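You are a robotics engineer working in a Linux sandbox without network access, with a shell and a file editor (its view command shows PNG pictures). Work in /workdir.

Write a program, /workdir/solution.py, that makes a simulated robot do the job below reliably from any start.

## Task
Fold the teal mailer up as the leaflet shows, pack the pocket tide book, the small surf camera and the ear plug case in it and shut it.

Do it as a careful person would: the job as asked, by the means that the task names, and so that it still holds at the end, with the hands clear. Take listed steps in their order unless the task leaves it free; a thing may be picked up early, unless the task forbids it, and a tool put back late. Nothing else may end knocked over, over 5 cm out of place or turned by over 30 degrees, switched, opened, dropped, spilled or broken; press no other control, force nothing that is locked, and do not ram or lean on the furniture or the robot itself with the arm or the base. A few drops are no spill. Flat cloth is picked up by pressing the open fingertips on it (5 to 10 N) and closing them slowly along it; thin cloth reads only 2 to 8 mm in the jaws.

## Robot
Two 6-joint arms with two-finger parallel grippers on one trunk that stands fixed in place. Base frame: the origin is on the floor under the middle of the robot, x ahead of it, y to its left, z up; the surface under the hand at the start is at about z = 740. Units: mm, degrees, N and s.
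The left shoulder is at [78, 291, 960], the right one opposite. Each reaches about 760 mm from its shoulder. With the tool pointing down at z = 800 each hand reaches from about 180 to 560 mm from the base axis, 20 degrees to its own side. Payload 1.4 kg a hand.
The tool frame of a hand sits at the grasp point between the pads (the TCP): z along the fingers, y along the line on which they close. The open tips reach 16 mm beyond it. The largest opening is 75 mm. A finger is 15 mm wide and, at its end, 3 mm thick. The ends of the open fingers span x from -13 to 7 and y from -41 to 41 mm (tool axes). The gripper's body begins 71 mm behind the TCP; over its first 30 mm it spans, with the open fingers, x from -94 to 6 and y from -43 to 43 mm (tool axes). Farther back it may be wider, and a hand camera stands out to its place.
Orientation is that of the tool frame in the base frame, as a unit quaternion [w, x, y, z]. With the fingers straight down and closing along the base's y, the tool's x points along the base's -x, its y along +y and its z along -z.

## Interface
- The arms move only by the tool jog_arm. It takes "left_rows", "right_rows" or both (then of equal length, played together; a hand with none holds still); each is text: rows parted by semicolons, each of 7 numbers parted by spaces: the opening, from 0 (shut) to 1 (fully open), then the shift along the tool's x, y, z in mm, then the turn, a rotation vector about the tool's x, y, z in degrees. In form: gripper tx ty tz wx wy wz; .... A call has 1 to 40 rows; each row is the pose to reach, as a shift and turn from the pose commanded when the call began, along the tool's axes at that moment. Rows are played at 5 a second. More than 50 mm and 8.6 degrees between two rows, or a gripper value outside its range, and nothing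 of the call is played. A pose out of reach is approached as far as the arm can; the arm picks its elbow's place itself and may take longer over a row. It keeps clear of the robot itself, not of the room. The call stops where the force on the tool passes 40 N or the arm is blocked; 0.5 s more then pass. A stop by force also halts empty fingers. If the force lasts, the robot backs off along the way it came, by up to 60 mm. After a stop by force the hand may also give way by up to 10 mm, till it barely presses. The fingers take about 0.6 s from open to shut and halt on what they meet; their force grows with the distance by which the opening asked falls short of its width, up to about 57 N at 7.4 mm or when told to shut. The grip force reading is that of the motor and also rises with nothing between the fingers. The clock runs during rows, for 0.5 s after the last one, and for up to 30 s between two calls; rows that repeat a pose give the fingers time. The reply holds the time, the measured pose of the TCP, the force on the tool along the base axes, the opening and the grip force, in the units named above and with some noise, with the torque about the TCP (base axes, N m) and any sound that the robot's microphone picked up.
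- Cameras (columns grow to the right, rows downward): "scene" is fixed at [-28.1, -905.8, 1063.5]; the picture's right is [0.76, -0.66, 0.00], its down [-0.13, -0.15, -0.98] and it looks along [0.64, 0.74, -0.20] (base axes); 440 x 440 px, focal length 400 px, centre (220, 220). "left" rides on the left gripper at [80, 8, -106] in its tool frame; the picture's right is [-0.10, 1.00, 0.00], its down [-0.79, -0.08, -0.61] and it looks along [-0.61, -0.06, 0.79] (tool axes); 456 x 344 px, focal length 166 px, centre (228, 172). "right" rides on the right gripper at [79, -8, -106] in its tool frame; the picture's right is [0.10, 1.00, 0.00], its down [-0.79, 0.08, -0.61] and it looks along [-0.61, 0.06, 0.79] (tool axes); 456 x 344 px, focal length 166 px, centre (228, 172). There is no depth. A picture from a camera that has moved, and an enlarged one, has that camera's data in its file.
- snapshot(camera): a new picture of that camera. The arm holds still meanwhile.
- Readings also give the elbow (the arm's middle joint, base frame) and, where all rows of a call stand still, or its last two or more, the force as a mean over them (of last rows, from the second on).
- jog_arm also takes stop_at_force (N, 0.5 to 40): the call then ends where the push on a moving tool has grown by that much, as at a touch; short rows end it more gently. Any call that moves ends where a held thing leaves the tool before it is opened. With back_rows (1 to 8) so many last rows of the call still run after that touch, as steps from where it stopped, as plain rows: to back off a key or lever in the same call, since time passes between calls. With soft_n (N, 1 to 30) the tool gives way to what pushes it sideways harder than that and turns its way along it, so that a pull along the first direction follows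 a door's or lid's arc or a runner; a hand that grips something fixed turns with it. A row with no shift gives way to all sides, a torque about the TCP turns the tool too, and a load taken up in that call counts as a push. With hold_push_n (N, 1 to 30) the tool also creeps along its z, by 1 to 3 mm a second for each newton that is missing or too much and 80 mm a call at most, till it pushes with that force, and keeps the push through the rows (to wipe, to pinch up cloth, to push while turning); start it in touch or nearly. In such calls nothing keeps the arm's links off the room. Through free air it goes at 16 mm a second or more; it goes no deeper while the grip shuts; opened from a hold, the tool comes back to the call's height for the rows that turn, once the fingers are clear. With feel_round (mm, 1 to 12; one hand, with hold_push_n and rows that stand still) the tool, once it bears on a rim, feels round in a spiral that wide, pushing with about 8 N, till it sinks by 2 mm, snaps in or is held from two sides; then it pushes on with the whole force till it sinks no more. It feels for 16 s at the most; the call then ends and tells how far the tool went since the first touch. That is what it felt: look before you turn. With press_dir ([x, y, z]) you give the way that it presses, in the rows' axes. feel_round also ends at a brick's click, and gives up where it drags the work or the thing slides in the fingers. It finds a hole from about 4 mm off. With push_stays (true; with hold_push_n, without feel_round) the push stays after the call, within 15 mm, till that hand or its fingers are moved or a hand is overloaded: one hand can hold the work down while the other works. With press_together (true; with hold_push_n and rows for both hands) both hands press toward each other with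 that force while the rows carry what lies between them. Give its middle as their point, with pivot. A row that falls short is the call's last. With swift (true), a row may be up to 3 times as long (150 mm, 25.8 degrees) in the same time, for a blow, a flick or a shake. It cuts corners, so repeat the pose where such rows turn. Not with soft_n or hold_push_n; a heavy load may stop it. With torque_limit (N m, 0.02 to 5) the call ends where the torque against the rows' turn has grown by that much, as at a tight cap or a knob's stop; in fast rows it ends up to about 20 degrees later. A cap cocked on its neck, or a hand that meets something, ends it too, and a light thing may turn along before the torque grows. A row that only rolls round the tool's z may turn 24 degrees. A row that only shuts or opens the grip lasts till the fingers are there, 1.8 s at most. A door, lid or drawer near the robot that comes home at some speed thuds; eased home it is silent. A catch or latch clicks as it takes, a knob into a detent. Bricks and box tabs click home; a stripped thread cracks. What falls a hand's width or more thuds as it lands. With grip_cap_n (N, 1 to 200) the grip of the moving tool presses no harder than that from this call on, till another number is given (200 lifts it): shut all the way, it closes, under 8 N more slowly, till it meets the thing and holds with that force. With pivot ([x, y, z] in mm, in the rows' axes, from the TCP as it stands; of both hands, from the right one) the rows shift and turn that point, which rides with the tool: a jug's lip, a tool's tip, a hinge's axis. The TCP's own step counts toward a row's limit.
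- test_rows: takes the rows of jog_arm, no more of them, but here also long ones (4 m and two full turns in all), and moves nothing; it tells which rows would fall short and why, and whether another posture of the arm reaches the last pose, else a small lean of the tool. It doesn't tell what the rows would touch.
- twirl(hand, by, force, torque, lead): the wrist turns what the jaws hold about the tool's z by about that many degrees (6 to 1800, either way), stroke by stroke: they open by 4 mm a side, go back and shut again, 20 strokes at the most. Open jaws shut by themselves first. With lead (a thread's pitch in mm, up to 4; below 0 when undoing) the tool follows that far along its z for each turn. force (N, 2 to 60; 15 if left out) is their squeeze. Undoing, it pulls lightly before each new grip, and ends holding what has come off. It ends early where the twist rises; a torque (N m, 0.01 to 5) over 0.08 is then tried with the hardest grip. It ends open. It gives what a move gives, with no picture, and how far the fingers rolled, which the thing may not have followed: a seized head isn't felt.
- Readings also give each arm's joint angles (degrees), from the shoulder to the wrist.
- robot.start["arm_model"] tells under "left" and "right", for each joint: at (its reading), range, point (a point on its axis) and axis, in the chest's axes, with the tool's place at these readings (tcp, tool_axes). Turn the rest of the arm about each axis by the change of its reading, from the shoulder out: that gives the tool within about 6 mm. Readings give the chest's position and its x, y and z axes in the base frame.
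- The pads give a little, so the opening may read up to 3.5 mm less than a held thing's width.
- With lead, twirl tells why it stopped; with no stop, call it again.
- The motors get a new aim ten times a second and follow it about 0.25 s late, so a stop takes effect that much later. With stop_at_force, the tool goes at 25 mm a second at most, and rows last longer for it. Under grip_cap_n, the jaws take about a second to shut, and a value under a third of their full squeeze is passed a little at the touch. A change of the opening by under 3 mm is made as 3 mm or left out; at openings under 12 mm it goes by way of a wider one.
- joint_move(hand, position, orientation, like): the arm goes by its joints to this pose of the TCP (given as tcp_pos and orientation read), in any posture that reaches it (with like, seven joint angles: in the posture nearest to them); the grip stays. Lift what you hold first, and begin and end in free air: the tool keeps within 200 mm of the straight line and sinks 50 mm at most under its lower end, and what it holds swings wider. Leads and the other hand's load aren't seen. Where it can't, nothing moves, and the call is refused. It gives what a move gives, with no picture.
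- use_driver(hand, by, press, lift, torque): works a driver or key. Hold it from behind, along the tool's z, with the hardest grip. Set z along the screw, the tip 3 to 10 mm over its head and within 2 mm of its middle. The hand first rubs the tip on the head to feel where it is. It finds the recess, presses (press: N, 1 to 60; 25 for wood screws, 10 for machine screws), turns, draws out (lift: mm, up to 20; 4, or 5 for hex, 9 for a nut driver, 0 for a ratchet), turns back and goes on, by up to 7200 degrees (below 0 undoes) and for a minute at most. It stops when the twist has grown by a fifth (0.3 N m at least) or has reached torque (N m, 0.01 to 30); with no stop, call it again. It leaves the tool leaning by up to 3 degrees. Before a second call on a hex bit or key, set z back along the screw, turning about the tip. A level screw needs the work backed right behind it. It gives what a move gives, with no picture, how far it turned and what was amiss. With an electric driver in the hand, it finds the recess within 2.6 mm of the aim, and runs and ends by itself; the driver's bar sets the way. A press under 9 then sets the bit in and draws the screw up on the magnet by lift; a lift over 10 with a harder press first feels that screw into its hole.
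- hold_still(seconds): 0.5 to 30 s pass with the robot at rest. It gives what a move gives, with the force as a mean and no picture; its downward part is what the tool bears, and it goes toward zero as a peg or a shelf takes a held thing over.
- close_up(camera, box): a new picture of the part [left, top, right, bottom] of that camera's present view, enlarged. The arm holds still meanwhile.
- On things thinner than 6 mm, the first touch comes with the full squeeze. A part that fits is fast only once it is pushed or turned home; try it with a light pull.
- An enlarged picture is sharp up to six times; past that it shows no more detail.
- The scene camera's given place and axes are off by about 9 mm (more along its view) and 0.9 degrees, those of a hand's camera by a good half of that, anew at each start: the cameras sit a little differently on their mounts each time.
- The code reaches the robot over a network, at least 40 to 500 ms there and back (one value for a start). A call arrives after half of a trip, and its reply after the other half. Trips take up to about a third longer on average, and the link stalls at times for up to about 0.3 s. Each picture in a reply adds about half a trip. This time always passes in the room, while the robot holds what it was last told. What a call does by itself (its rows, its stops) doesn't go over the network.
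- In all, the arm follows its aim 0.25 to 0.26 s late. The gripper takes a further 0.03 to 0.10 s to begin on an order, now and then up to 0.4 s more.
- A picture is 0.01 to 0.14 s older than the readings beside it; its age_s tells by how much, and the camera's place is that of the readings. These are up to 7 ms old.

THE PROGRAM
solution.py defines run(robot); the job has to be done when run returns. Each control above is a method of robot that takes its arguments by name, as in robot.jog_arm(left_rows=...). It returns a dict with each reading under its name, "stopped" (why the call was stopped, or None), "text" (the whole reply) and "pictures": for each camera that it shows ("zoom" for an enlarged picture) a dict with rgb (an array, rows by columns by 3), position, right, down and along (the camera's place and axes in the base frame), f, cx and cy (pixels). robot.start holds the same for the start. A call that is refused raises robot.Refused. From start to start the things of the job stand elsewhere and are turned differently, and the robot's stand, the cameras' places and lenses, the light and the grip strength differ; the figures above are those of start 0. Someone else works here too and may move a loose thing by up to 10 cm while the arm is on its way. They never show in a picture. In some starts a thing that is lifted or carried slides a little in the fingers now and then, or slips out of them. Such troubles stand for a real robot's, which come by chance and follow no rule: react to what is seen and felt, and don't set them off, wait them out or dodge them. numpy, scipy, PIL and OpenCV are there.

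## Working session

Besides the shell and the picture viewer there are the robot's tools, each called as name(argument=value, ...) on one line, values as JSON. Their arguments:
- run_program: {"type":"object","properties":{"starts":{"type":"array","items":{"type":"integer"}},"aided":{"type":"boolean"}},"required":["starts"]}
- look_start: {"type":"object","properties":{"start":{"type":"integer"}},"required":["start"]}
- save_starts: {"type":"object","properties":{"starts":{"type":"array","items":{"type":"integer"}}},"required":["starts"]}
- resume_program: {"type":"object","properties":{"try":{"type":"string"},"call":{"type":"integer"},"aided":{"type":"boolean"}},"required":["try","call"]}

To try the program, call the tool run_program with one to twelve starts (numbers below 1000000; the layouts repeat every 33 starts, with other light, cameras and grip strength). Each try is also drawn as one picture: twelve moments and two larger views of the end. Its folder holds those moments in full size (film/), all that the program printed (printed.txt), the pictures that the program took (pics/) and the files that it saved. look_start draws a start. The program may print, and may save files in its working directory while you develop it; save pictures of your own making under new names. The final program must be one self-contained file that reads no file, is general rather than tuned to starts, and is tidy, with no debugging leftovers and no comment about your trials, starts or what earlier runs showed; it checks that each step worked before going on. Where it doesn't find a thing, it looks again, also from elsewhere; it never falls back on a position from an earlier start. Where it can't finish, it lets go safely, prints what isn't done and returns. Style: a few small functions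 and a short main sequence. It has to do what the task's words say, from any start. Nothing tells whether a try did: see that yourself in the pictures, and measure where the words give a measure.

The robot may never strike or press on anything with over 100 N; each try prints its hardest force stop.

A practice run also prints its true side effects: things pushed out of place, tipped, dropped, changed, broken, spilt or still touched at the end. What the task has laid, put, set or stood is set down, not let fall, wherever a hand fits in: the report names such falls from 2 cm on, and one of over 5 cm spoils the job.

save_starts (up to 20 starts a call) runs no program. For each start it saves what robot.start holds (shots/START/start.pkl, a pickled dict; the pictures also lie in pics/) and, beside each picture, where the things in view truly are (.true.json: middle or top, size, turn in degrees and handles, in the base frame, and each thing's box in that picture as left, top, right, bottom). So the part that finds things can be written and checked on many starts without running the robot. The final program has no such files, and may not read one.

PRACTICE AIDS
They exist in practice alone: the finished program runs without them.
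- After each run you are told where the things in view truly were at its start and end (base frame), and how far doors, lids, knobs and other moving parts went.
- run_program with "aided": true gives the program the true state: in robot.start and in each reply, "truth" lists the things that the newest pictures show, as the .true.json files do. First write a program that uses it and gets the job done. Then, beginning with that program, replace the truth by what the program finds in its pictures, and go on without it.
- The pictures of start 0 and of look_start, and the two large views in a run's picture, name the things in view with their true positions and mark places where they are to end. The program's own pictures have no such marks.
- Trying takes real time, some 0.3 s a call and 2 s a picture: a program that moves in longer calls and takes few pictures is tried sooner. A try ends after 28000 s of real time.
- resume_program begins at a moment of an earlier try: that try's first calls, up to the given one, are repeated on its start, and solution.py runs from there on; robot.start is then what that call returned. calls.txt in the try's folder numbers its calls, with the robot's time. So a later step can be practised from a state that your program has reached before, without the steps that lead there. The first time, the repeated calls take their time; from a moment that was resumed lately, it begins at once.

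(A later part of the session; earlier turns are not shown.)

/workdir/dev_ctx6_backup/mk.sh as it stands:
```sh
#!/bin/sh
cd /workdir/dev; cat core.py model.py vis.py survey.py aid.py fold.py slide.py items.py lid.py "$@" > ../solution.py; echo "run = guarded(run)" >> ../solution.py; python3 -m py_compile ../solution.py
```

```bash
cd /workdir; ls; cd dev; wc -l *.py; cat mk.sh
```

```text
__pycache__
dev
dev_070
dev_109
dev_119
dev_ctx6_backup
pics
runs
shots
solution.py
start0
v
   149 aid.py
    13 aid0.py
    24 an1.py
    18 an2.py
    29 an3.py
   288 core.py
    29 e1.py
    13 e10.py
    36 e11.py
    23 e12.py
    20 e13.py
    27 e14.py
    29 e15.py
    37 e16.py
    13 e17.py
    17 e18.py
    35 e19.py
    18 e2.py
    13 e20.py
    24 e21.py
    18 e22.py
    19 e23.py
    21 e24.py
    11 e25.py
    20 e26.py
    10 e27.py
     4 e28.py
    16 e3.py
    18 e30.py
    22 e31.py
     5 e32.py
     4 e33.py
     5 e34.py
    13 e35.py
    36 e4.py
    23 e5.py
    29 e6.py
    20 e7.py
    24 e8.py
    32 e9.py
     8 ed.py
    71 fit0.py
   239 fold.py
   146 items.py
    74 lib0.py
   110 lid.py
   316 main.py
    89 model.py
    76 off.py
    29 ov.py
    71 p1.py
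    39 p2.py
    75 p3.py
   136 p4.py
    13 sheet.py
     9 side.py
    70 slide.py
    29 sm.py
    39 smoke.py
    86 survey.py
    12 t1.py
    18 t10.py
    25 t11.py
    16 t12.py
    18 t12b.py
    12 t12c.py
    27 t13.py
    17 t14.py
    23 t14b.py
    10 t14c.py
     8 t15.py
     6 t16.py
    16 t17.py
    13 t18.py
    19 t19.py
    16 t2.py
     6 t20.py
    19 t21.py
    11 t22.py
    10 t23.py
    25 t24.py
     9 t25.py
    13 t26.py
    14 t27.py
    19 t28.py
    29 t29.py
    18 t3.py
    22 t30.py
    26 t31.py
    10 t32.py
    19 t33.py
    15 t34.py
    10 t4.py
    11 t5.py
    25 t6.py
     8 t7.py
    15 t8.py
    15 t9.py
    14 u.py
   249 vis.py
     8 x1.py
    11 x2.py
  3817 total
#!/bin/sh
# mk.sh "python statements that set CONFIG" [extra file]
cd /workdir/dev; cat core.py model.py vis.py survey.py aid.py fold.py slide.py items.py lid.py main.py $2 > ../solution.py; printf '%s\nrun = guarded(run)\n' "CONFIG.update($1)" >> ../solution.py; python3 -m py_compile ../solution.py
```

```bash
cd /workdir/dev; cat core.py model.py
```

```text
import copy
import re

import numpy as np
import cv2
from scipy.optimize import least_squares
from scipy.spatial.transform import Rotation

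TABLE = 740.0
X, Y, Z = np.eye(3)
FLIP = np.diag([-1.0, 1.0, -1.0])
TIP = np.array([2.0, 0.0, 16.0])                      # middle of the fingers' ends, tool frame
LOW = np.array([-148, -88, 2, -88, 2, -118.0])
HIGH = np.array([173, 118, 175, 88, 178, 118.0])
STIFFNESS = np.array([80, 80, 80, 10, 10, 10.0])      # N m / rad
FRICTION = np.array([0.27, 0.95, 0.55, 0.45, 0.6, 0.45])  # degrees by which a moving joint trails
HULL = np.array([(0, 0, 0)] + [(x, y, z) for x in (-96, 4) for y in (-43, 43) for z in (-87, -180)]
                + [(100, y, z) for y in (-25, 25) for z in (-105, -150)])  # corners of the hand and its camera


class Trouble(Exception):
    """A step did not work."""


# ---------------------------------------------------------------- geometry

def vec(*values):
    return np.array(values, float)


def unit(v):
    return v / np.linalg.norm(v)


def turn(rotvec):
    """Rotation matrix of a rotation vector in degrees."""
    return cv2.Rodrigues(np.radians(np.asarray(rotvec, float)))[0]


def turn_of(R):
    return np.degrees(Rotation.from_matrix(R).as_rotvec())


def pose(R=np.eye(3), p=(0, 0, 0)):
    T = np.eye(4)
    T[:3, :3], T[:3, 3] = R, p
    return T


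def small(x):
    """Pose of a shift and a rotation vector."""
    return pose(turn(x[3:6]), x[:3])


def inv(T):
    return pose(T[:3, :3].T, -T[:3, :3].T @ T[:3, 3])


def apply(T, points):
    return np.asarray(points, float) @ T[:3, :3].T + T[:3, 3]


def yaw_of(T):
    return np.degrees(np.arctan2(T[1, 0], T[0, 0]))


def wrap(degrees):
    return (degrees + 180) % 360 - 180


def on_table(x, y, yaw):
    return pose(turn(yaw * Z), (x, y, TABLE))


def forward(side, q):
    """Pose of the fingers' ends, and the joints' points and axes."""
    R, p = np.eye(3), vec(60, 300 * side, 960)
    points, axes = [], []
    for axis, angle, link in zip((-side * Z, Y, Y, Y, side * X, side * Z), q - vec(0, 0, 90, 90, 90, 0),
                                 ((20, 0, 0), (0, 0, 264), (245, 0, 60), (0, 0, -74), (0, 0, 0), (-44, 0, -166.3))):
        points.append(p)
        axes.append(R @ axis)
        R = R @ turn(axis * angle)
        p = p + R @ link
    return pose(R @ FLIP, p + R @ FLIP @ TIP), np.array(points), np.array(axes)


def inverse(side, T):
    """Joint angles for a pose of the fingers' ends; NaN where it is too far."""
    w = apply(T, -TIP - (44, 0, 166.3)) - (60, 300 * side, 960)
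    swing = np.arctan2(w[1], w[0])
    pitch, tilt, roll = Rotation.from_matrix(turn(-np.degrees(swing) * Z) @ T[:3, :3] @ FLIP).as_euler("YXZ")
    r, z = np.hypot(w[0], w[1]) - 20 + 74 * np.sin(pitch), w[2] + 74 * np.cos(pitch)
    span, upper, fore = np.hypot(r, z), 264, np.hypot(245, 60)
    if not 100 < span < upper + fore:
        return np.full(6, np.nan)
    shoulder = np.arctan2(r, z) - np.arccos((upper ** 2 + span ** 2 - fore ** 2) / (2 * upper * span))
    elbow = np.pi - np.arccos((upper ** 2 + fore ** 2 - span ** 2) / (2 * upper * fore)) + np.arctan2(60, 245)
    return np.degrees([-side * swing, shoulder, elbow, pitch - shoulder - elbow + np.pi,
                       side * tilt + np.pi / 2, side * roll])


def between(A, B, share):
    R = A[:3, :3] @ turn(share * turn_of(A[:3, :3].T @ B[:3, :3]))
    return pose(R, A[:3, 3] + share * (B[:3, 3] - A[:3, 3]))


# ---------------------------------------------------------------- arms

class Arm:
    """One arm, moved in true coordinates: its calibration, friction and give are allowed for."""

    def __init__(self, robot, name):
        self.robot, self.name, self.side = robot, name, 1 if name == "left" else -1
        self.errors = np.zeros(18)          # joint offsets, base shift and turn, camera turn, hand shift
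        self.stated = self.lens = None      # the camera's pose in the frame of the fingers' ends, as told and as found
        self.clicks = 0                     # how many were heard so far
        self.read(robot.start)
        self.sent = self.sensed
        self.aim, self.opening = self.at, self.width
        self.force, self.drag = np.zeros(3), np.zeros(6)
        self.taken_at = None                # where the thing in the jaws was picked up
        self.bearing = np.zeros(3)          # where on the hand the force acts

    def read(self, reply):
        w, x, y, z = reply[self.name + "_orientation"]
        self.sensed = pose(Rotation.from_quat([x, y, z, w]).as_matrix(), reply[self.name + "_tcp_pos"]) @ pose(p=TIP)
        self.q = inverse(self.side, self.sensed)
        self.width = reply[self.name + "_grip_width"]
        self.clicks += "".join(re.findall("heard:.*", reply.get("text", ""))).count("click")

    def true_pose(self, q, errors):
        return self.mount(errors) @ forward(self.side, q + errors[:6])[0] @ pose(p=errors[15:])

    def mount(self, errors):
        foot = pose(p=(60, 300 * self.side, 900))
        return foot @ small(errors[6:12]) @ inv(foot)

    @property
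    def at(self):
        return self.true_pose(self.q, self.errors)

    def camera(self, q):
        return self.true_pose(q, self.errors) @ pose(turn(self.errors[12:15])) @ self.lens

    def joints(self, T):
        return inverse(self.side, inv(self.mount(self.errors)) @ T @ pose(p=-self.errors[15:])) - self.errors[:6]

    def reaches(self, T, elbow=32):
        q, hull = self.joints(T), apply(T, HULL)
        on_body = (hull[:, 0] < 185) & (hull[:, 2] < 860) & (np.abs(hull[:, 1]) < 470)
        return bool(np.all((q > LOW + 5) & (q < HIGH - 5)) and q[2] > elbow and not on_body.any())

    def within(self, T):
        """The pose, tilted about the fingers' ends as far as the arm needs to get there."""
        across = unit(np.cross(Z, T[:3, 3] - (60, 300 * self.side, 0)))
        for angle in sorted(range(-40, 41, 2), key=abs):
            for axis in (T[:3, 1], across):
                tilted = pose(turn(angle * axis) @ T[:3, :3], T[:3, 3])
                if self.reaches(tilted):
                    return tilted
        raise Trouble(f"the {self.name} hand cannot reach {T[:3, 3].round()}")

    def command(self, T, force, before):
        """The pose to command so that the fingers' ends come to T and push with this force."""
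        q = self.joints(T)
        if np.isnan(q).any():
            raise Trouble(f"the {self.name} hand cannot reach {T[:3, 3].round()}")
        self.drag = np.clip(self.drag + np.nan_to_num(q - self.joints(before)) / 0.25, -1, 1)
        tool, points, axes = forward(self.side, q)
        torque = np.cross(axes, apply(tool, self.bearing) - points) @ force / 1000
        return forward(self.side, q + np.degrees(torque / STIFFNESS) + FRICTION * self.drag)[0]

    def plan(self, way, speed):
        """Commanded poses and openings, row by row, along way points (pose, opening, force)."""
        rows = []
        for point in way:
            T, opening, force = (tuple(point) + (None, None))[:3] if isinstance(point, tuple) else (point, None, None)
            opening = self.opening if opening is None else opening
            force = np.zeros(3) if force is None else np.asarray(force, float)
            T, A, F, before = self.within(T), self.aim, self.force, self.aim
            travel = np.linalg.norm(T[:3, 3] - A[:3, 3] + (force - F) * (2, 2, 1.2))
            twist = np.linalg.norm(turn_of(A[:3, :3].T @ T[:3, :3]))
            count = int(np.ceil(max(travel / (speed / 5), twist / (speed / 12), (twist + 1.4 * np.linalg.norm(force - F)) / 5, 1)))
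            for k in range(1, count + 1):
                step = between(A, T, k / count)
                rows.append((self.command(step, F + (force - F) * k / count, before), opening))
                before = step
            self.aim, self.opening, self.force = T, opening, force
        return rows

    def text(self, rows):
        back = inv(self.sent @ pose(p=-TIP))
        steps = [(back @ T @ pose(p=-TIP), opening) for T, opening in rows]
        return "; ".join(" ".join(f"{v:.3f}" for v in (min(opening / 75, 1), *T[:3, 3], *turn_of(T[:3, :3])))
                         for T, opening in steps)

    def move(self, *way, speed=120, rest=1, **options):
        return play({self: self.plan(way, speed)}, rest, **options)

    def follow(self, *way, speed=60, limit=3, pushes=1):
        """Push along way points (pose, opening, force) one by one, adding the force that the hand's lag calls for."""
        extra = np.zeros(3)
        for T, opening, force in way:
            for _ in range(pushes):
                self.move((T, opening, force + extra), speed=speed)
                _, points, axes = forward(self.side, self.q)
                levers, lag = np.cross(axes, self.sensed[:3, 3] - points), (self.aim - self.at)[:3, 3]
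                extra = extra + 0.6 * np.linalg.solve(levers.T / STIFFNESS @ levers / 1000, lag)
                extra *= limit / max(np.linalg.norm(extra), limit)
                if lag @ unit(force) < 6:
                    break

    def jump(self, T, settle=1.2):
        """Go by the joints, through free air; this also puts the commanded pose beyond doubt."""
        self.force, self.drag = np.zeros(3), np.zeros(6)
        T = self.within(T)
        q = self.joints(T)
        sent = forward(self.side, q)[0]
        x, y, z, w = Rotation.from_matrix(sent[:3, :3]).as_quat()
        for _ in range(3):
            stop = self.robot.joint_move(hand=self.name, position=apply(sent, -TIP).tolist(), orientation=[w, x, y, z],
                                         like=np.insert(q, 2, 0).tolist())["stopped"]
            self.sent, self.aim = sent, T
            self.wait(settle)
            if not stop:
                return
            self.give_up_aim()
            if q[2] > 60 or self.at[2, 3] < TABLE + 70:     # else it was the friction of a stretched arm, read as a force
                break
        raise Trouble(stop)

    def wait(self, seconds):
        reply = self.robot.hold_still(seconds=seconds)
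        self.read(reply)
        watch(reply, [self])

    def relax(self):
        """Stop pushing: command the pose that the hand has."""
        self.aim, self.force, self.bearing = self.at, np.zeros(3), np.zeros(3)
        play({self: [(between(self.sent, self.sensed, k / 5), self.opening) for k in range(1, 6)]}, 0)

    def give_up_aim(self):
        """After a stop, the robot's commanded pose is the measured one."""
        self.sent, self.aim, self.force = self.sensed, self.at, np.zeros(3)


def play(plans, rest=1, may_stop=False, **options):
    """Play the planned rows of one or both arms together; a stop is trouble unless it is allowed for."""
    count = max(len(rows) for rows in plans.values()) + rest
    plans = {arm: rows + rows[-1:] * (count - len(rows)) for arm, rows in plans.items()}
    first = next(iter(plans))
    both = (first, first.other)
    for _ in range(20):
        reply = first.robot.jog_arm(**{arm.name + "_rows": arm.text(rows[:40]) for arm, rows in plans.items()}, **options)
        for arm in both:
            arm.read(reply)
        stop = reply["stopped"] or ""
        short = max(map(float, sum(re.findall(r"short by ([\d.]+) mm and ([\d.]+)", reply["text"]), ("0",))))
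        if "left the tool" in stop and first.taken_at is None:      # the card sprang out of the jaws: go on from there
            done = min(int(re.search(r"row (\d+)", stop)[1]), len(plans[first])) - 1
            left = len(plans[first]) - done
            for arm in both:
                rows = plans[arm][done:] if arm in plans else [(arm.sent, arm.opening)] * left
                arm.sent = arm.sensed
                plans[arm] = [(between(arm.sent, rows[0][0], share), rows[0][1]) for share in (0.25, 0.5, 0.75)] + rows
        elif stop or short > 5:
            for arm in both if stop else plans:
                arm.give_up_aim()
            if may_stop:
                watch(reply, list(plans))
                return reply
            raise Trouble(stop or "a hand fell short of its way") from watch(reply, list(plans))
        else:
            for arm, rows in plans.items():
                arm.sent, plans[arm] = rows[:40][-1][0], rows[40:]
        watch(reply, list(plans))
        if not plans[first]:
            return reply
    raise Trouble("a move was stopped again and again")


def both_arms(robot):
    left, right = Arm(robot, "left"), Arm(robot, "right")
    left.other, right.other = right, left
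    return left, right


# ---------------------------------------------------------------- the mailer

BOARD = 2.8


def box(x0, x1, y0, y1):
    return [(x0, y0), (x1, y0), (x1, y1), (x0, y1)]


def panels():
    """Each panel's parent, a point on its crease, the way it extends from there, and its outline.

    The mailer's frame lies under the middle of its floor: x to its right, y toward the lid."""
    tuck = [(75, 221.7), (75, 258), (72, 269), (65, 276), (55, 279)]
    table = {"floor": (None, (0, 0), X, box(-90.7, 90.7, -54, 54)),
             "front": ("floor", (0, -54), -Y, box(-87.4, 87.4, -117, -54)),
             "back": ("floor", (0, 54), Y, box(-87.4, 87.4, 54, 117)),
             "lid": ("back", (0, 117), Y, box(-80.5, 80.5, 117, 221.7)),
             "tuck": ("lid", (0, 221.7), Y, tuck + [(-x, y) for x, y in tuck[::-1]])}
    ear = vec((87.4, 57.5), (133, 57.5), (136, 60), (136, 100), (111, 113.5), (87.4, 115))
    wing = vec((80, 118), (92, 121), (105, 130), (118, 144), (131, 163), (131, 196), (80, 213))
    inner = vec((160.5, -51), (222.5, -49), (222.5, 49), (160.5, 51))
    for s in (1, -1):
        for name, parent, crease, shape in (("front ear", "front", 87.4, ear * (1, -1)), ("back ear", "back", 87.4, ear),
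                                            ("wing", "lid", 79.6, wing), ("outer", "floor", 90.7, box(90.7, 153.8, -56, 56)),
                                            ("top", ("outer", s), 153.8, box(153.8, 160.5, -52, 52)),
                                            ("inner", ("top", s), 160.5, inner)):
            table[name, s] = (parent, (s * crease, 0), s * X, np.asarray(shape) * (s, 1))
    return {name: (parent, vec(*at, BOARD / 2), way, np.c_[shape, np.full(len(shape), BOARD / 2)])
            for name, (parent, at, way, shape) in table.items()}


PANELS = panels()
CREASES = [name for name in PANELS if name != "floor"]


class Mailer:
    """Where the mailer lies and how far each crease is folded."""

    def __init__(self, x, y, yaw):
        self.state = {"x": x, "y": y, "yaw": yaw, **{name: 0.0 for name in CREASES}}

    def __getitem__(self, name):
        return self.state[name]

    def but(self, changes):
        other = Mailer(0, 0, 0)
        other.state = {**self.state, **changes}
        return other

    @property
    def frame(self):
        return on_table(self["x"], self["y"], self["yaw"])

    def poses(self):
        """For each panel, the pose that takes its points on the flat blank to where they are now."""
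        poses = {"floor": self.frame}
        for name in CREASES:
            parent, at, way, _ = PANELS[name]
            R = turn(self[name] * vec(way[1], -way[0], 0))
            poses[name] = poses[parent] @ pose(R, at - R @ at)
        return poses

    def shapes(self):
        return {name: apply(T, PANELS[name][3]) for name, T in self.poses().items()}


def rim_points(step=6):
    """Points along the edges of all panels: their panel, place, and the way out of the panel."""
    owners, points, outs = [], [], []
    for index, (_, _, _, shape) in enumerate(PANELS.values()):
        for a, b in zip(shape, np.roll(shape, -1, 0)):
            count, out = int(np.linalg.norm(b - a) / step), unit(np.cross(b - a, Z))
            for k in range(count):
                owners.append(index)
                points.append(a + (b - a) * (k + 0.5) / count)
                outs.append(out * np.sign(out @ (a - shape.mean(0))))
    return np.array(owners), np.array(points), np.array(outs)


RIM_OWNER, RIM, RIM_OUT = rim_points()


def rim(mailer, points=RIM):
    """Where these points, one for each of the rim's, are on the folded mailer."""
    T = np.array(list(mailer.poses().values()))[RIM_OWNER]
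    return np.einsum("nij,...nj->...ni", T[:, :3, :3], points) + T[:, :3, 3]
```

```bash
cd /workdir/dev; cat vis.py survey.py
```

```text
# ---------------------------------------------------------------- seeing

WHOLE, UPPER = (0, 0, 456, 344), (114, 0, 342, 172)     # parts of a hand camera's view; the upper is free of the hand


def camera_pose(picture):
    return pose(np.array([picture["right"], picture["down"], picture["along"]]).T, picture["position"])


class View:
    """A picture and the place from which it was taken."""

    def __init__(self, picture, at):
        self.rgb = np.array(picture["rgb"], np.float32)
        self.f, self.centre, self.at = picture["f"], vec(picture["cx"], picture["cy"]) - 0.5, at

    def pixels(self, points, at=None):
        local = apply(inv(self.at if at is None else at), points)
        return self.centre + self.f * local[..., :2] / np.maximum(local[..., 2:], 1e-3)

    def colours(self, pixels):
        """Colours at a 2-D array of pixels; NaN outside of the picture and on the hand."""
        pixels = np.clip(pixels, -9, 9999).astype(np.float32)
        return cv2.remap(self.rgb, pixels[..., 0], pixels[..., 1], cv2.INTER_LINEAR, borderValue=(np.nan,) * 3)

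    def on_plane(self, pixel, z):
        ray = self.at[:3, :3] @ vec(*(pixel - self.centre) / self.f, 1)
        return self.at[:3, 3] + ray * (z - self.at[2, 3]) / ray[2]


def look(arm, part=WHOLE):
    """What a hand's camera sees, with the hand itself blanked out."""
    if part == WHOLE:
        reply = arm.robot.snapshot(camera=arm.name)
    else:
        reply = arm.robot.close_up(camera=arm.name, box=list(part))
    picture = reply["pictures"][arm.name if part == WHOLE else "zoom"]
    q = inverse(arm.side, camera_pose(picture) @ inv(arm.stated))
    view = View(picture, arm.camera(q))
    view.arm, view.q = arm, q
    finger = vec((8, -3, 3), (-6, -3, 3), (8, 6, 3), (-6, 6, 3), (10, -3, -78), (-95, -3, -78), (10, 28, -78), (10, 20, -50))
    palm = [(x, y, -75) for x, y in ((12, -64), (12, 64), (-400, -300), (-400, 300))]
    for shape in (palm, *[(finger + Y * arm.width / 2) * (1, side, 1) for side in (1, -1)]):
        cv2.fillConvexPoly(view.rgb, cv2.convexHull(view.pixels(shape, arm.lens).astype(np.int32)), (np.nan,) * 3)
    return view if keep(view, reply) else view


def tealness(rgb):
    return (rgb[..., 1] - rgb[..., 0]) / (rgb[..., 1] + rgb[..., 0] + 20)


def sight_fingers(arm, zooms):
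    """Set the camera's place on the hand by where the ends of the open fingers show in enlarged pictures."""
    view = View(zooms[0], arm.stated)
    light = cv2.GaussianBlur(np.max([np.asarray(zoom["rgb"], np.float32).max(2) for zoom in zooms], 0), (0, 0), 1)
    labels = cv2.connectedComponents((light < 0.6 * np.percentile(light, 5) + 0.4 * np.median(light)).astype(np.uint8))[1]
    ends, found = vec((4.5, -38.4, 0), (4.5, 38.4, 0)), []
    for half in np.array_split(labels[-1], 2):
        rows, columns = np.nonzero(labels == np.bincount(half[half > 0], minlength=1).argmax())
        found.append((columns[rows <= rows.min() + 1].mean(), rows.min()))
    fit = least_squares(lambda shift: (view.pixels(ends + shift) - found).ravel(), np.zeros(3))
    note("sight", fit.x, fit.fun)
    if np.linalg.norm(fit.x) > 26 or np.abs(fit.fun).max() > 5:
        raise Trouble(f"the {arm.name} camera does not show its fingers")
    arm.lens = pose(p=-fit.x) @ arm.stated


def depth(eye, points, mailer):
    """How far behind each point the line of sight through it first meets the mailer."""
    first = np.full(len(points), np.inf)
    for name, T in mailer.poses().items():
        shape, start, ends = PANELS[name][3], apply(inv(T), eye), apply(inv(T), points)
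        share = (BOARD / 2 * (1 + np.sign(start[2])) - start[2]) / (ends[:, 2] - start[2] + 1e-9)
        at = start[:2] + share[:, None] * (ends[:, :2] - start[:2])
        sides = np.roll(shape, -1, 0)[:, :2] - shape[:, :2]
        cross = sides[:, 0] * (at[:, None, 1] - shape[:, 1]) - sides[:, 1] * (at[:, None, 0] - shape[:, 0])
        first = np.where((share > 0) & (np.all(cross >= 0, 1) | np.all(cross <= 0, 1)), np.minimum(first, share), first)
    return (first - 1) * np.linalg.norm(points - eye, axis=1)


def trace(view, mailer, span):
    """Match the panels' edges to borders of teal at most span pixels off.

    For each rim point: its place on the face in view, the border's pixel and normal, and the evidence (-1 to 1)."""
    eye = view.at[:3, 3]
    points, above = rim(mailer, np.array([RIM, RIM + Z]))
    face = RIM + np.sign(np.sum((above - points) * (eye - points), 1))[:, None] * Z * BOARD / 2
    pixels, along, within = view.pixels(rim(mailer, np.array([face, face + np.cross(RIM_OUT, Z), face - 4 * RIM_OUT])))
    normals = (along - pixels)[:, ::-1] * (1, -1)
    normals *= np.sign(np.sum(normals * (pixels - within), 1))[:, None] / (np.linalg.norm(normals, axis=1, keepdims=True) + 1e-9)
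    width = max(int(span * 0.7), 4)
    steps = np.arange(-2 * span - width, 2 * span + width) / 2 + 0.25
    colours = view.colours(pixels[:, None] + steps[:, None] * normals[:, None])
    before, beyond = depth(eye, np.concatenate(rim(mailer, np.array([face - RIM_OUT, face + 5 * RIM_OUT]))), mailer).reshape(2, -1)
    seen = ~np.isnan(colours).any((1, 2)) & (before > -3) & (beyond > 8)
    means = np.lib.stride_tricks.sliding_window_view(np.nan_to_num(colours), width, 1).mean(-1)
    inner, outer = means[:, :-width], means[:, width:]
    offsets = np.arange(-2 * span, 2 * span + 1) / 2
    drop = np.clip((tealness(inner) - tealness(outer) - 0.08) / 0.1, 0, 1) * (tealness(inner) > 0.08)
    step = np.maximum((inner - outer) @ vec(-1, 1, 0), 0) * drop
    best = (step * (1 - 0.7 * (offsets / span) ** 2)).argmax(1)
    peak = np.maximum(step - 0.7 * step[np.arange(len(best)), best, None], 0) * (np.abs(offsets - offsets[best, None]) <= width / 2)
    offset = peak @ offsets / (peak.sum(1) + 1e-9)
    evidence = drop[np.arange(len(best)), best] * (1 - (offset / span) ** 2) - (tealness(inner).max(1) < 0.08)
    return face, pixels + offset[:, None] * normals, normals, evidence * seen


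def misses(view, mailer, traced, at):
    """By how many pixels the edges miss the borders that they were matched to."""
    face, found, normals, evidence = traced
    return np.sum((view.pixels(rim(mailer, face), at) - found) * normals, 1)[evidence > 0.2]


def place_camera(view, mailer):
    """Find where the camera truly is by the mailer's edges; tell whether they then fit well."""
    for span in (24, 14, 8, 5, 3):
        traced = trace(view, mailer, span)
        if np.sum(traced[3] > 0.2) < 60:
            return False
        fit = least_squares(lambda x: misses(view, mailer, traced, view.at @ small(x)), np.zeros(6), loss="cauchy", f_scale=span / 6)
        view.at = view.at @ small(fit.x)
    return np.mean(np.abs(fit.fun) < 1) > 0.55 and np.sum(traced[3] < -0.5) < 0.15 * len(fit.fun)


def refine(views, mailer, creases, spans):
    """Fit the mailer's place and these creases to the nearest borders, letting each camera shift a little."""
    names, told = ["x", "y", "yaw", *creases], [view.at for view in views]
    start = np.r_[[mailer[name] for name in names], np.zeros(6 * len(views))]
    spread, x = np.r_[[15] * len(names), [2, 2, 2, 0.3, 0.3, 0.3] * len(views)], 0 * start

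    def settle(x):
        for view, at, by in zip(views, told, x[len(names):].reshape(-1, 6)):
            view.at = at @ small(by)
        return mailer.but(dict(zip(names, start + x)))

    def misfit(x):
        moved = settle(x)
        miss = np.concatenate([misses(view, moved, traced, view.at) for view, traced in zip(views, traces)])
        return np.r_[x / spread, np.arctan(miss / 2) * 0.6]

    for span in spans:
        traces = [trace(view, settle(x), span) for view in views]
        x = least_squares(misfit, x, x_scale=spread, max_nfev=10).x
    return settle(x)


def agreement(views, mailer, span=5):
    return sum(trace(view, mailer, span)[3].sum() for view in views)


def cover(views, mailer):
    """By how many pixels the teal outweighs the rest within the mailer's silhouette."""
    shapes, total = mailer.shapes().values(), 0
    for view in views:
        mask = np.zeros(view.teal.shape, np.uint8)
        for shape in shapes:
            cv2.fillConvexPoly(mask, (np.clip(view.pixels(shape), -3000, 3000) * 8).astype(np.int32), 1, shift=4)
        total += 4 * view.teal[mask > 0].sum()
    return total


def climb(views, mailer, names, steps):
    """Change these of the mailer's measures, by ever smaller steps, while its silhouette fits better."""
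    best = cover(views, mailer)
    for step in steps:
        before = -np.inf
        while best > before + 50:
            before = best
            for name in names:
                for change in vec(step, -step) * (1 if name in ("x", "y") else 0.5):
                    moved = mailer.but({name: mailer[name] + change})
                    score = cover(views, moved)
                    if score > best + 15:
                        best, mailer = score, moved
                        break
    return mailer


def scan(views, mailer, name):
    """The angle of a crease, over its whole range, that fits best."""
    trials = [mailer.but({name: angle}) for angle in range(-20, 130 if "ear" in name[0] or name[0] == "wing" else 101, 3)]
    return max(trials, key=lambda m: cover(views, m) / 40 + agreement(views, m) - abs(m[name] - mailer[name]) / 50)


def fit_mailer(views, before, expected):
    """The mailer's place and the angles of the creases that were to change to the expected ones."""
    place, creases = ["x", "y", "yaw"], list(expected)
    for view in views:
        view.teal = np.nan_to_num(np.clip((tealness(view.rgb[::2, ::2]) - 0.06) / 0.06, -1, 1))
    starts, fits = [before.but(expected)] + [before] * bool(creases), []
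    if not any(starts[0][name] for name in CREASES):
        starts.append(find_blank(views) or before)
    for start in starts:
        mailer = climb(views, start, place, (32, 16, 8))
        for name in creases:
            mailer = max((mailer.but({name: angle}) for angle in (mailer[name], *range(0, 91, 15))), key=lambda m: cover(views, m) // 500)
        fits.append(climb(views, mailer, place + creases, (8, 4, 2)))
    mailer = max(fits, key=lambda m: cover(views, m) + 300 * (m is fits[0]))
    own = [climb([view], mailer, place[:2], (4, 2, 1)) for view in views]
    mailer = mailer.but({name: np.mean([each[name] for each in own]) for name in place[:2]})
    for view, each in zip(views, own):
        view.at = mailer.frame @ inv(each.frame) @ view.at
    mailer = refine(views, mailer, [], (6,))
    for name in creases:
        mailer = scan(views, mailer, name)
    return refine(views, mailer, creases, (6, 4))


def table_map(views, feature, z, step):
    """Mean of a colour feature over the views, on a grid at height z: rows along x from 100, columns along y from -700."""
    grid = np.stack(np.meshgrid(np.arange(100, 850, step), np.arange(-700, 900, step), [z], indexing="ij"), -1)[:, :, 0]
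    colours = np.array([view.colours(view.pixels(grid)) for view in views])
    seen = ~np.isnan(colours[..., 0])
    return (np.sum(feature(np.nan_to_num(colours)) * seen, 0) / (seen.sum(0) + 0.1)).astype(np.float32)


def find_blank(views, step=5):
    """The flat blank's place: where its shape best covers what is teal."""
    teal = table_map(views, lambda rgb: np.clip((tealness(rgb) - 0.06) / 0.08, -1, 1), TABLE + BOARD, step)
    teal, best = np.pad(teal, 64), (-np.inf,)
    for yaw in range(-180, 180, 4):
        stencil = np.zeros((129, 129), np.uint8)
        for shape in Mailer(0, 0, yaw).shapes().values():
            cv2.fillConvexPoly(stencil, np.round(shape[:, 1::-1] / step + 64).astype(np.int32), 1)
        stencil = 2.0 * stencil - cv2.dilate(stencil, np.ones((9, 9)))
        _, score, _, (column, row) = cv2.minMaxLoc(cv2.matchTemplate(teal, stencil.astype(np.float32), cv2.TM_CCORR))
        best = max(best, (score / np.abs(stencil).sum(), 100 + row * step, column * step - 700, yaw))
    return Mailer(*best[1:]) if best[0] > 0.25 else None


def calibrate(arms, views, mailer):
    """Fit both arms' errors and the blank's place to views whose cameras were placed by the blank."""
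    spread = vec(*[3] * 6, 3, 3, 3, 0.7, 0.7, 0.7, 0.5, 0.5, 0.5, 3, 3, 4)

    def misfit(x):
        blank, both = on_table(*x[:3]) @ inv(mailer.frame), x[3:].reshape(2, -1)
        rest = list(both / spread)
        for view in views:
            errors = both[arms.index(view.arm)]
            miss = inv(blank @ view.at @ inv(pose(turn(errors[12:15])) @ view.arm.lens)) @ view.arm.true_pose(view.q, errors)
            rest += [miss[:3, 3] / 1.2, turn_of(miss[:3, :3]) / 0.4]
        return np.concatenate(rest)

    fit = least_squares(misfit, np.r_[mailer["x"], mailer["y"], mailer["yaw"], arms[0].errors, arms[1].errors], loss="soft_l1", f_scale=1.5)
    for arm, errors in zip(arms, fit.x[3:].reshape(2, -1)):
        arm.errors = errors
        arm.aim = arm.at
    note("calibration", len(views), fit.x[3:21], fit.x[21:], fit.fun[36:].reshape(-1, 6).std(0) * [1.2, 1.2, 1.2, .4, .4, .4])
    return Mailer(*fit.x[:3])
def slanted(side, lean, pitch=0, roll=0):
    """Fingers down, leaning in from the arm's own side, tipped forward by pitch and rolled."""
    return turn(-side * lean * X) @ turn(-pitch * Y) @ turn(-side * roll * Z) @ FLIP


def park(arm):
    T = pose(slanted(arm.side, 0, 5), (270, 380 * arm.side, 975))
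    if np.abs(arm.aim - T).max() > 0.1:
        arm.jump(T, 0.5)


def overview(arm):
    """Three pictures that show all of the table on the arm's side."""
    views = []
    for pitch, x, z in ((-12, 290, 920), (20, 440, 1000)):
        arm.jump(pose(slanted(arm.side, 0, pitch), (x, 310 * arm.side, z)))
        views.append(look(arm))
    park(arm)
    arm.wait(0.7)
    return views + [look(arm)]


def viewpoint(arm, mailer, height=0):
    """A pose from which the camera looks down on the mailer, at a point this high above its floor."""
    R = turn(-35 * arm.side * Z) @ slanted(arm.side, 0, 14 + height / 7)
    x, y = np.clip((mailer["x"], mailer["y"]), (300, -150), (560, 300))
    return pose(R, (x - 55, y + 37 * arm.side, TABLE + 268))


def side_point(arm, mailer):
    """A pose from which the camera looks at the mailer from the side, low over the table."""
    return pose(turn(24 * arm.side * Z) @ slanted(arm.side, 70, 0, 90), (mailer["x"] - 5, mailer["y"] + 190 * arm.side, TABLE + 130))


def calibration_views(arm, mailer):
    """Look at the flat blank from many postures."""
    middle = np.clip(apply(mailer.frame, (0, 60, 0)), (360, -40, 0), (470, 120, 999))
    poses = [pose(slanted(arm.side, lean, pitch, roll), middle + vec(*shift) * (1, arm.side, 1)) for lean, pitch, roll, shift in (
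        (0, 0, 0, (-90, 60, 180)), (25, 20, 0, (-40, 0, 130)), (0, 25, 50, (-20, 70, 150)), (15, 0, 100, (0, 40, 140)),
        (50, 0, 85, (20, 20, 130)), (40, -10, 40, (-40, 60, 110)), (65, 15, 0, (-50, 90, 100)), (35, 0, -25, (-70, 10, 130)))]
    views, zooms = [], []
    arm.move((arm.aim, 75), rest=3)
    for T in poses + [viewpoint(arm, Mailer(*middle[:2], 0))]:
        arm.jump(T)
        zooms.append(arm.robot.close_up(camera=arm.name, box=[150, 102, 306, 220])["pictures"]["zoom"])
        views.append(look(arm))
    park(arm)
    sight_fingers(arm, zooms)
    return views


def wood_colour(views):
    """The colour of the bare table."""
    rgb = np.stack([table_map(views, lambda rgb: rgb[..., channel], TABLE, 8)[35:60, 20:160] for channel in range(3)], -1)
    return np.median(rgb[tealness(rgb) < -0.03], 0)


def is_wood(rgb, wood):
    red, green, blue = np.moveaxis(rgb / wood, -1, 0)
    return (red > 0.68) & (np.abs(green - red) < 0.2) & (blue < red + 0.35)


def table_edge(views, wood):
    """How far ahead the table begins."""
    bare = table_map(views, lambda rgb: np.where(tealness(rgb) > 0.08, 0, is_wood(rgb, wood) - 0.5), TABLE, 4)[:75]
    return 104 + 4 * np.cumsum(bare[:, 110:290].sum(1)).argmin()


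def survey(arms):
    """Find the flat blank and the table's edge, and calibrate both arms."""
    for arm in arms:
        arm.stated = arm.lens = inv(arm.sensed) @ camera_pose(arm.robot.start["pictures"][arm.name])
        park(arm)
    wide = [view for arm in arms for view in overview(arm)]
    mailer = find_blank(wide)
    if mailer is None:
        raise Trouble("the mailer is not in sight")
    views = [view for arm in arms for view in calibration_views(arm, mailer)]
    for _ in range(2):
        placed = [view for view in views if place_camera(view, mailer)]
        mailer = calibrate(arms, placed, mailer)
        for view in views + wide:
            view.at = view.arm.camera(view.q)
    if min(sum(view.arm is arm for view in placed) for arm in arms) < 6:
        raise Trouble("the mailer did not show clearly")
    return mailer, wide
```

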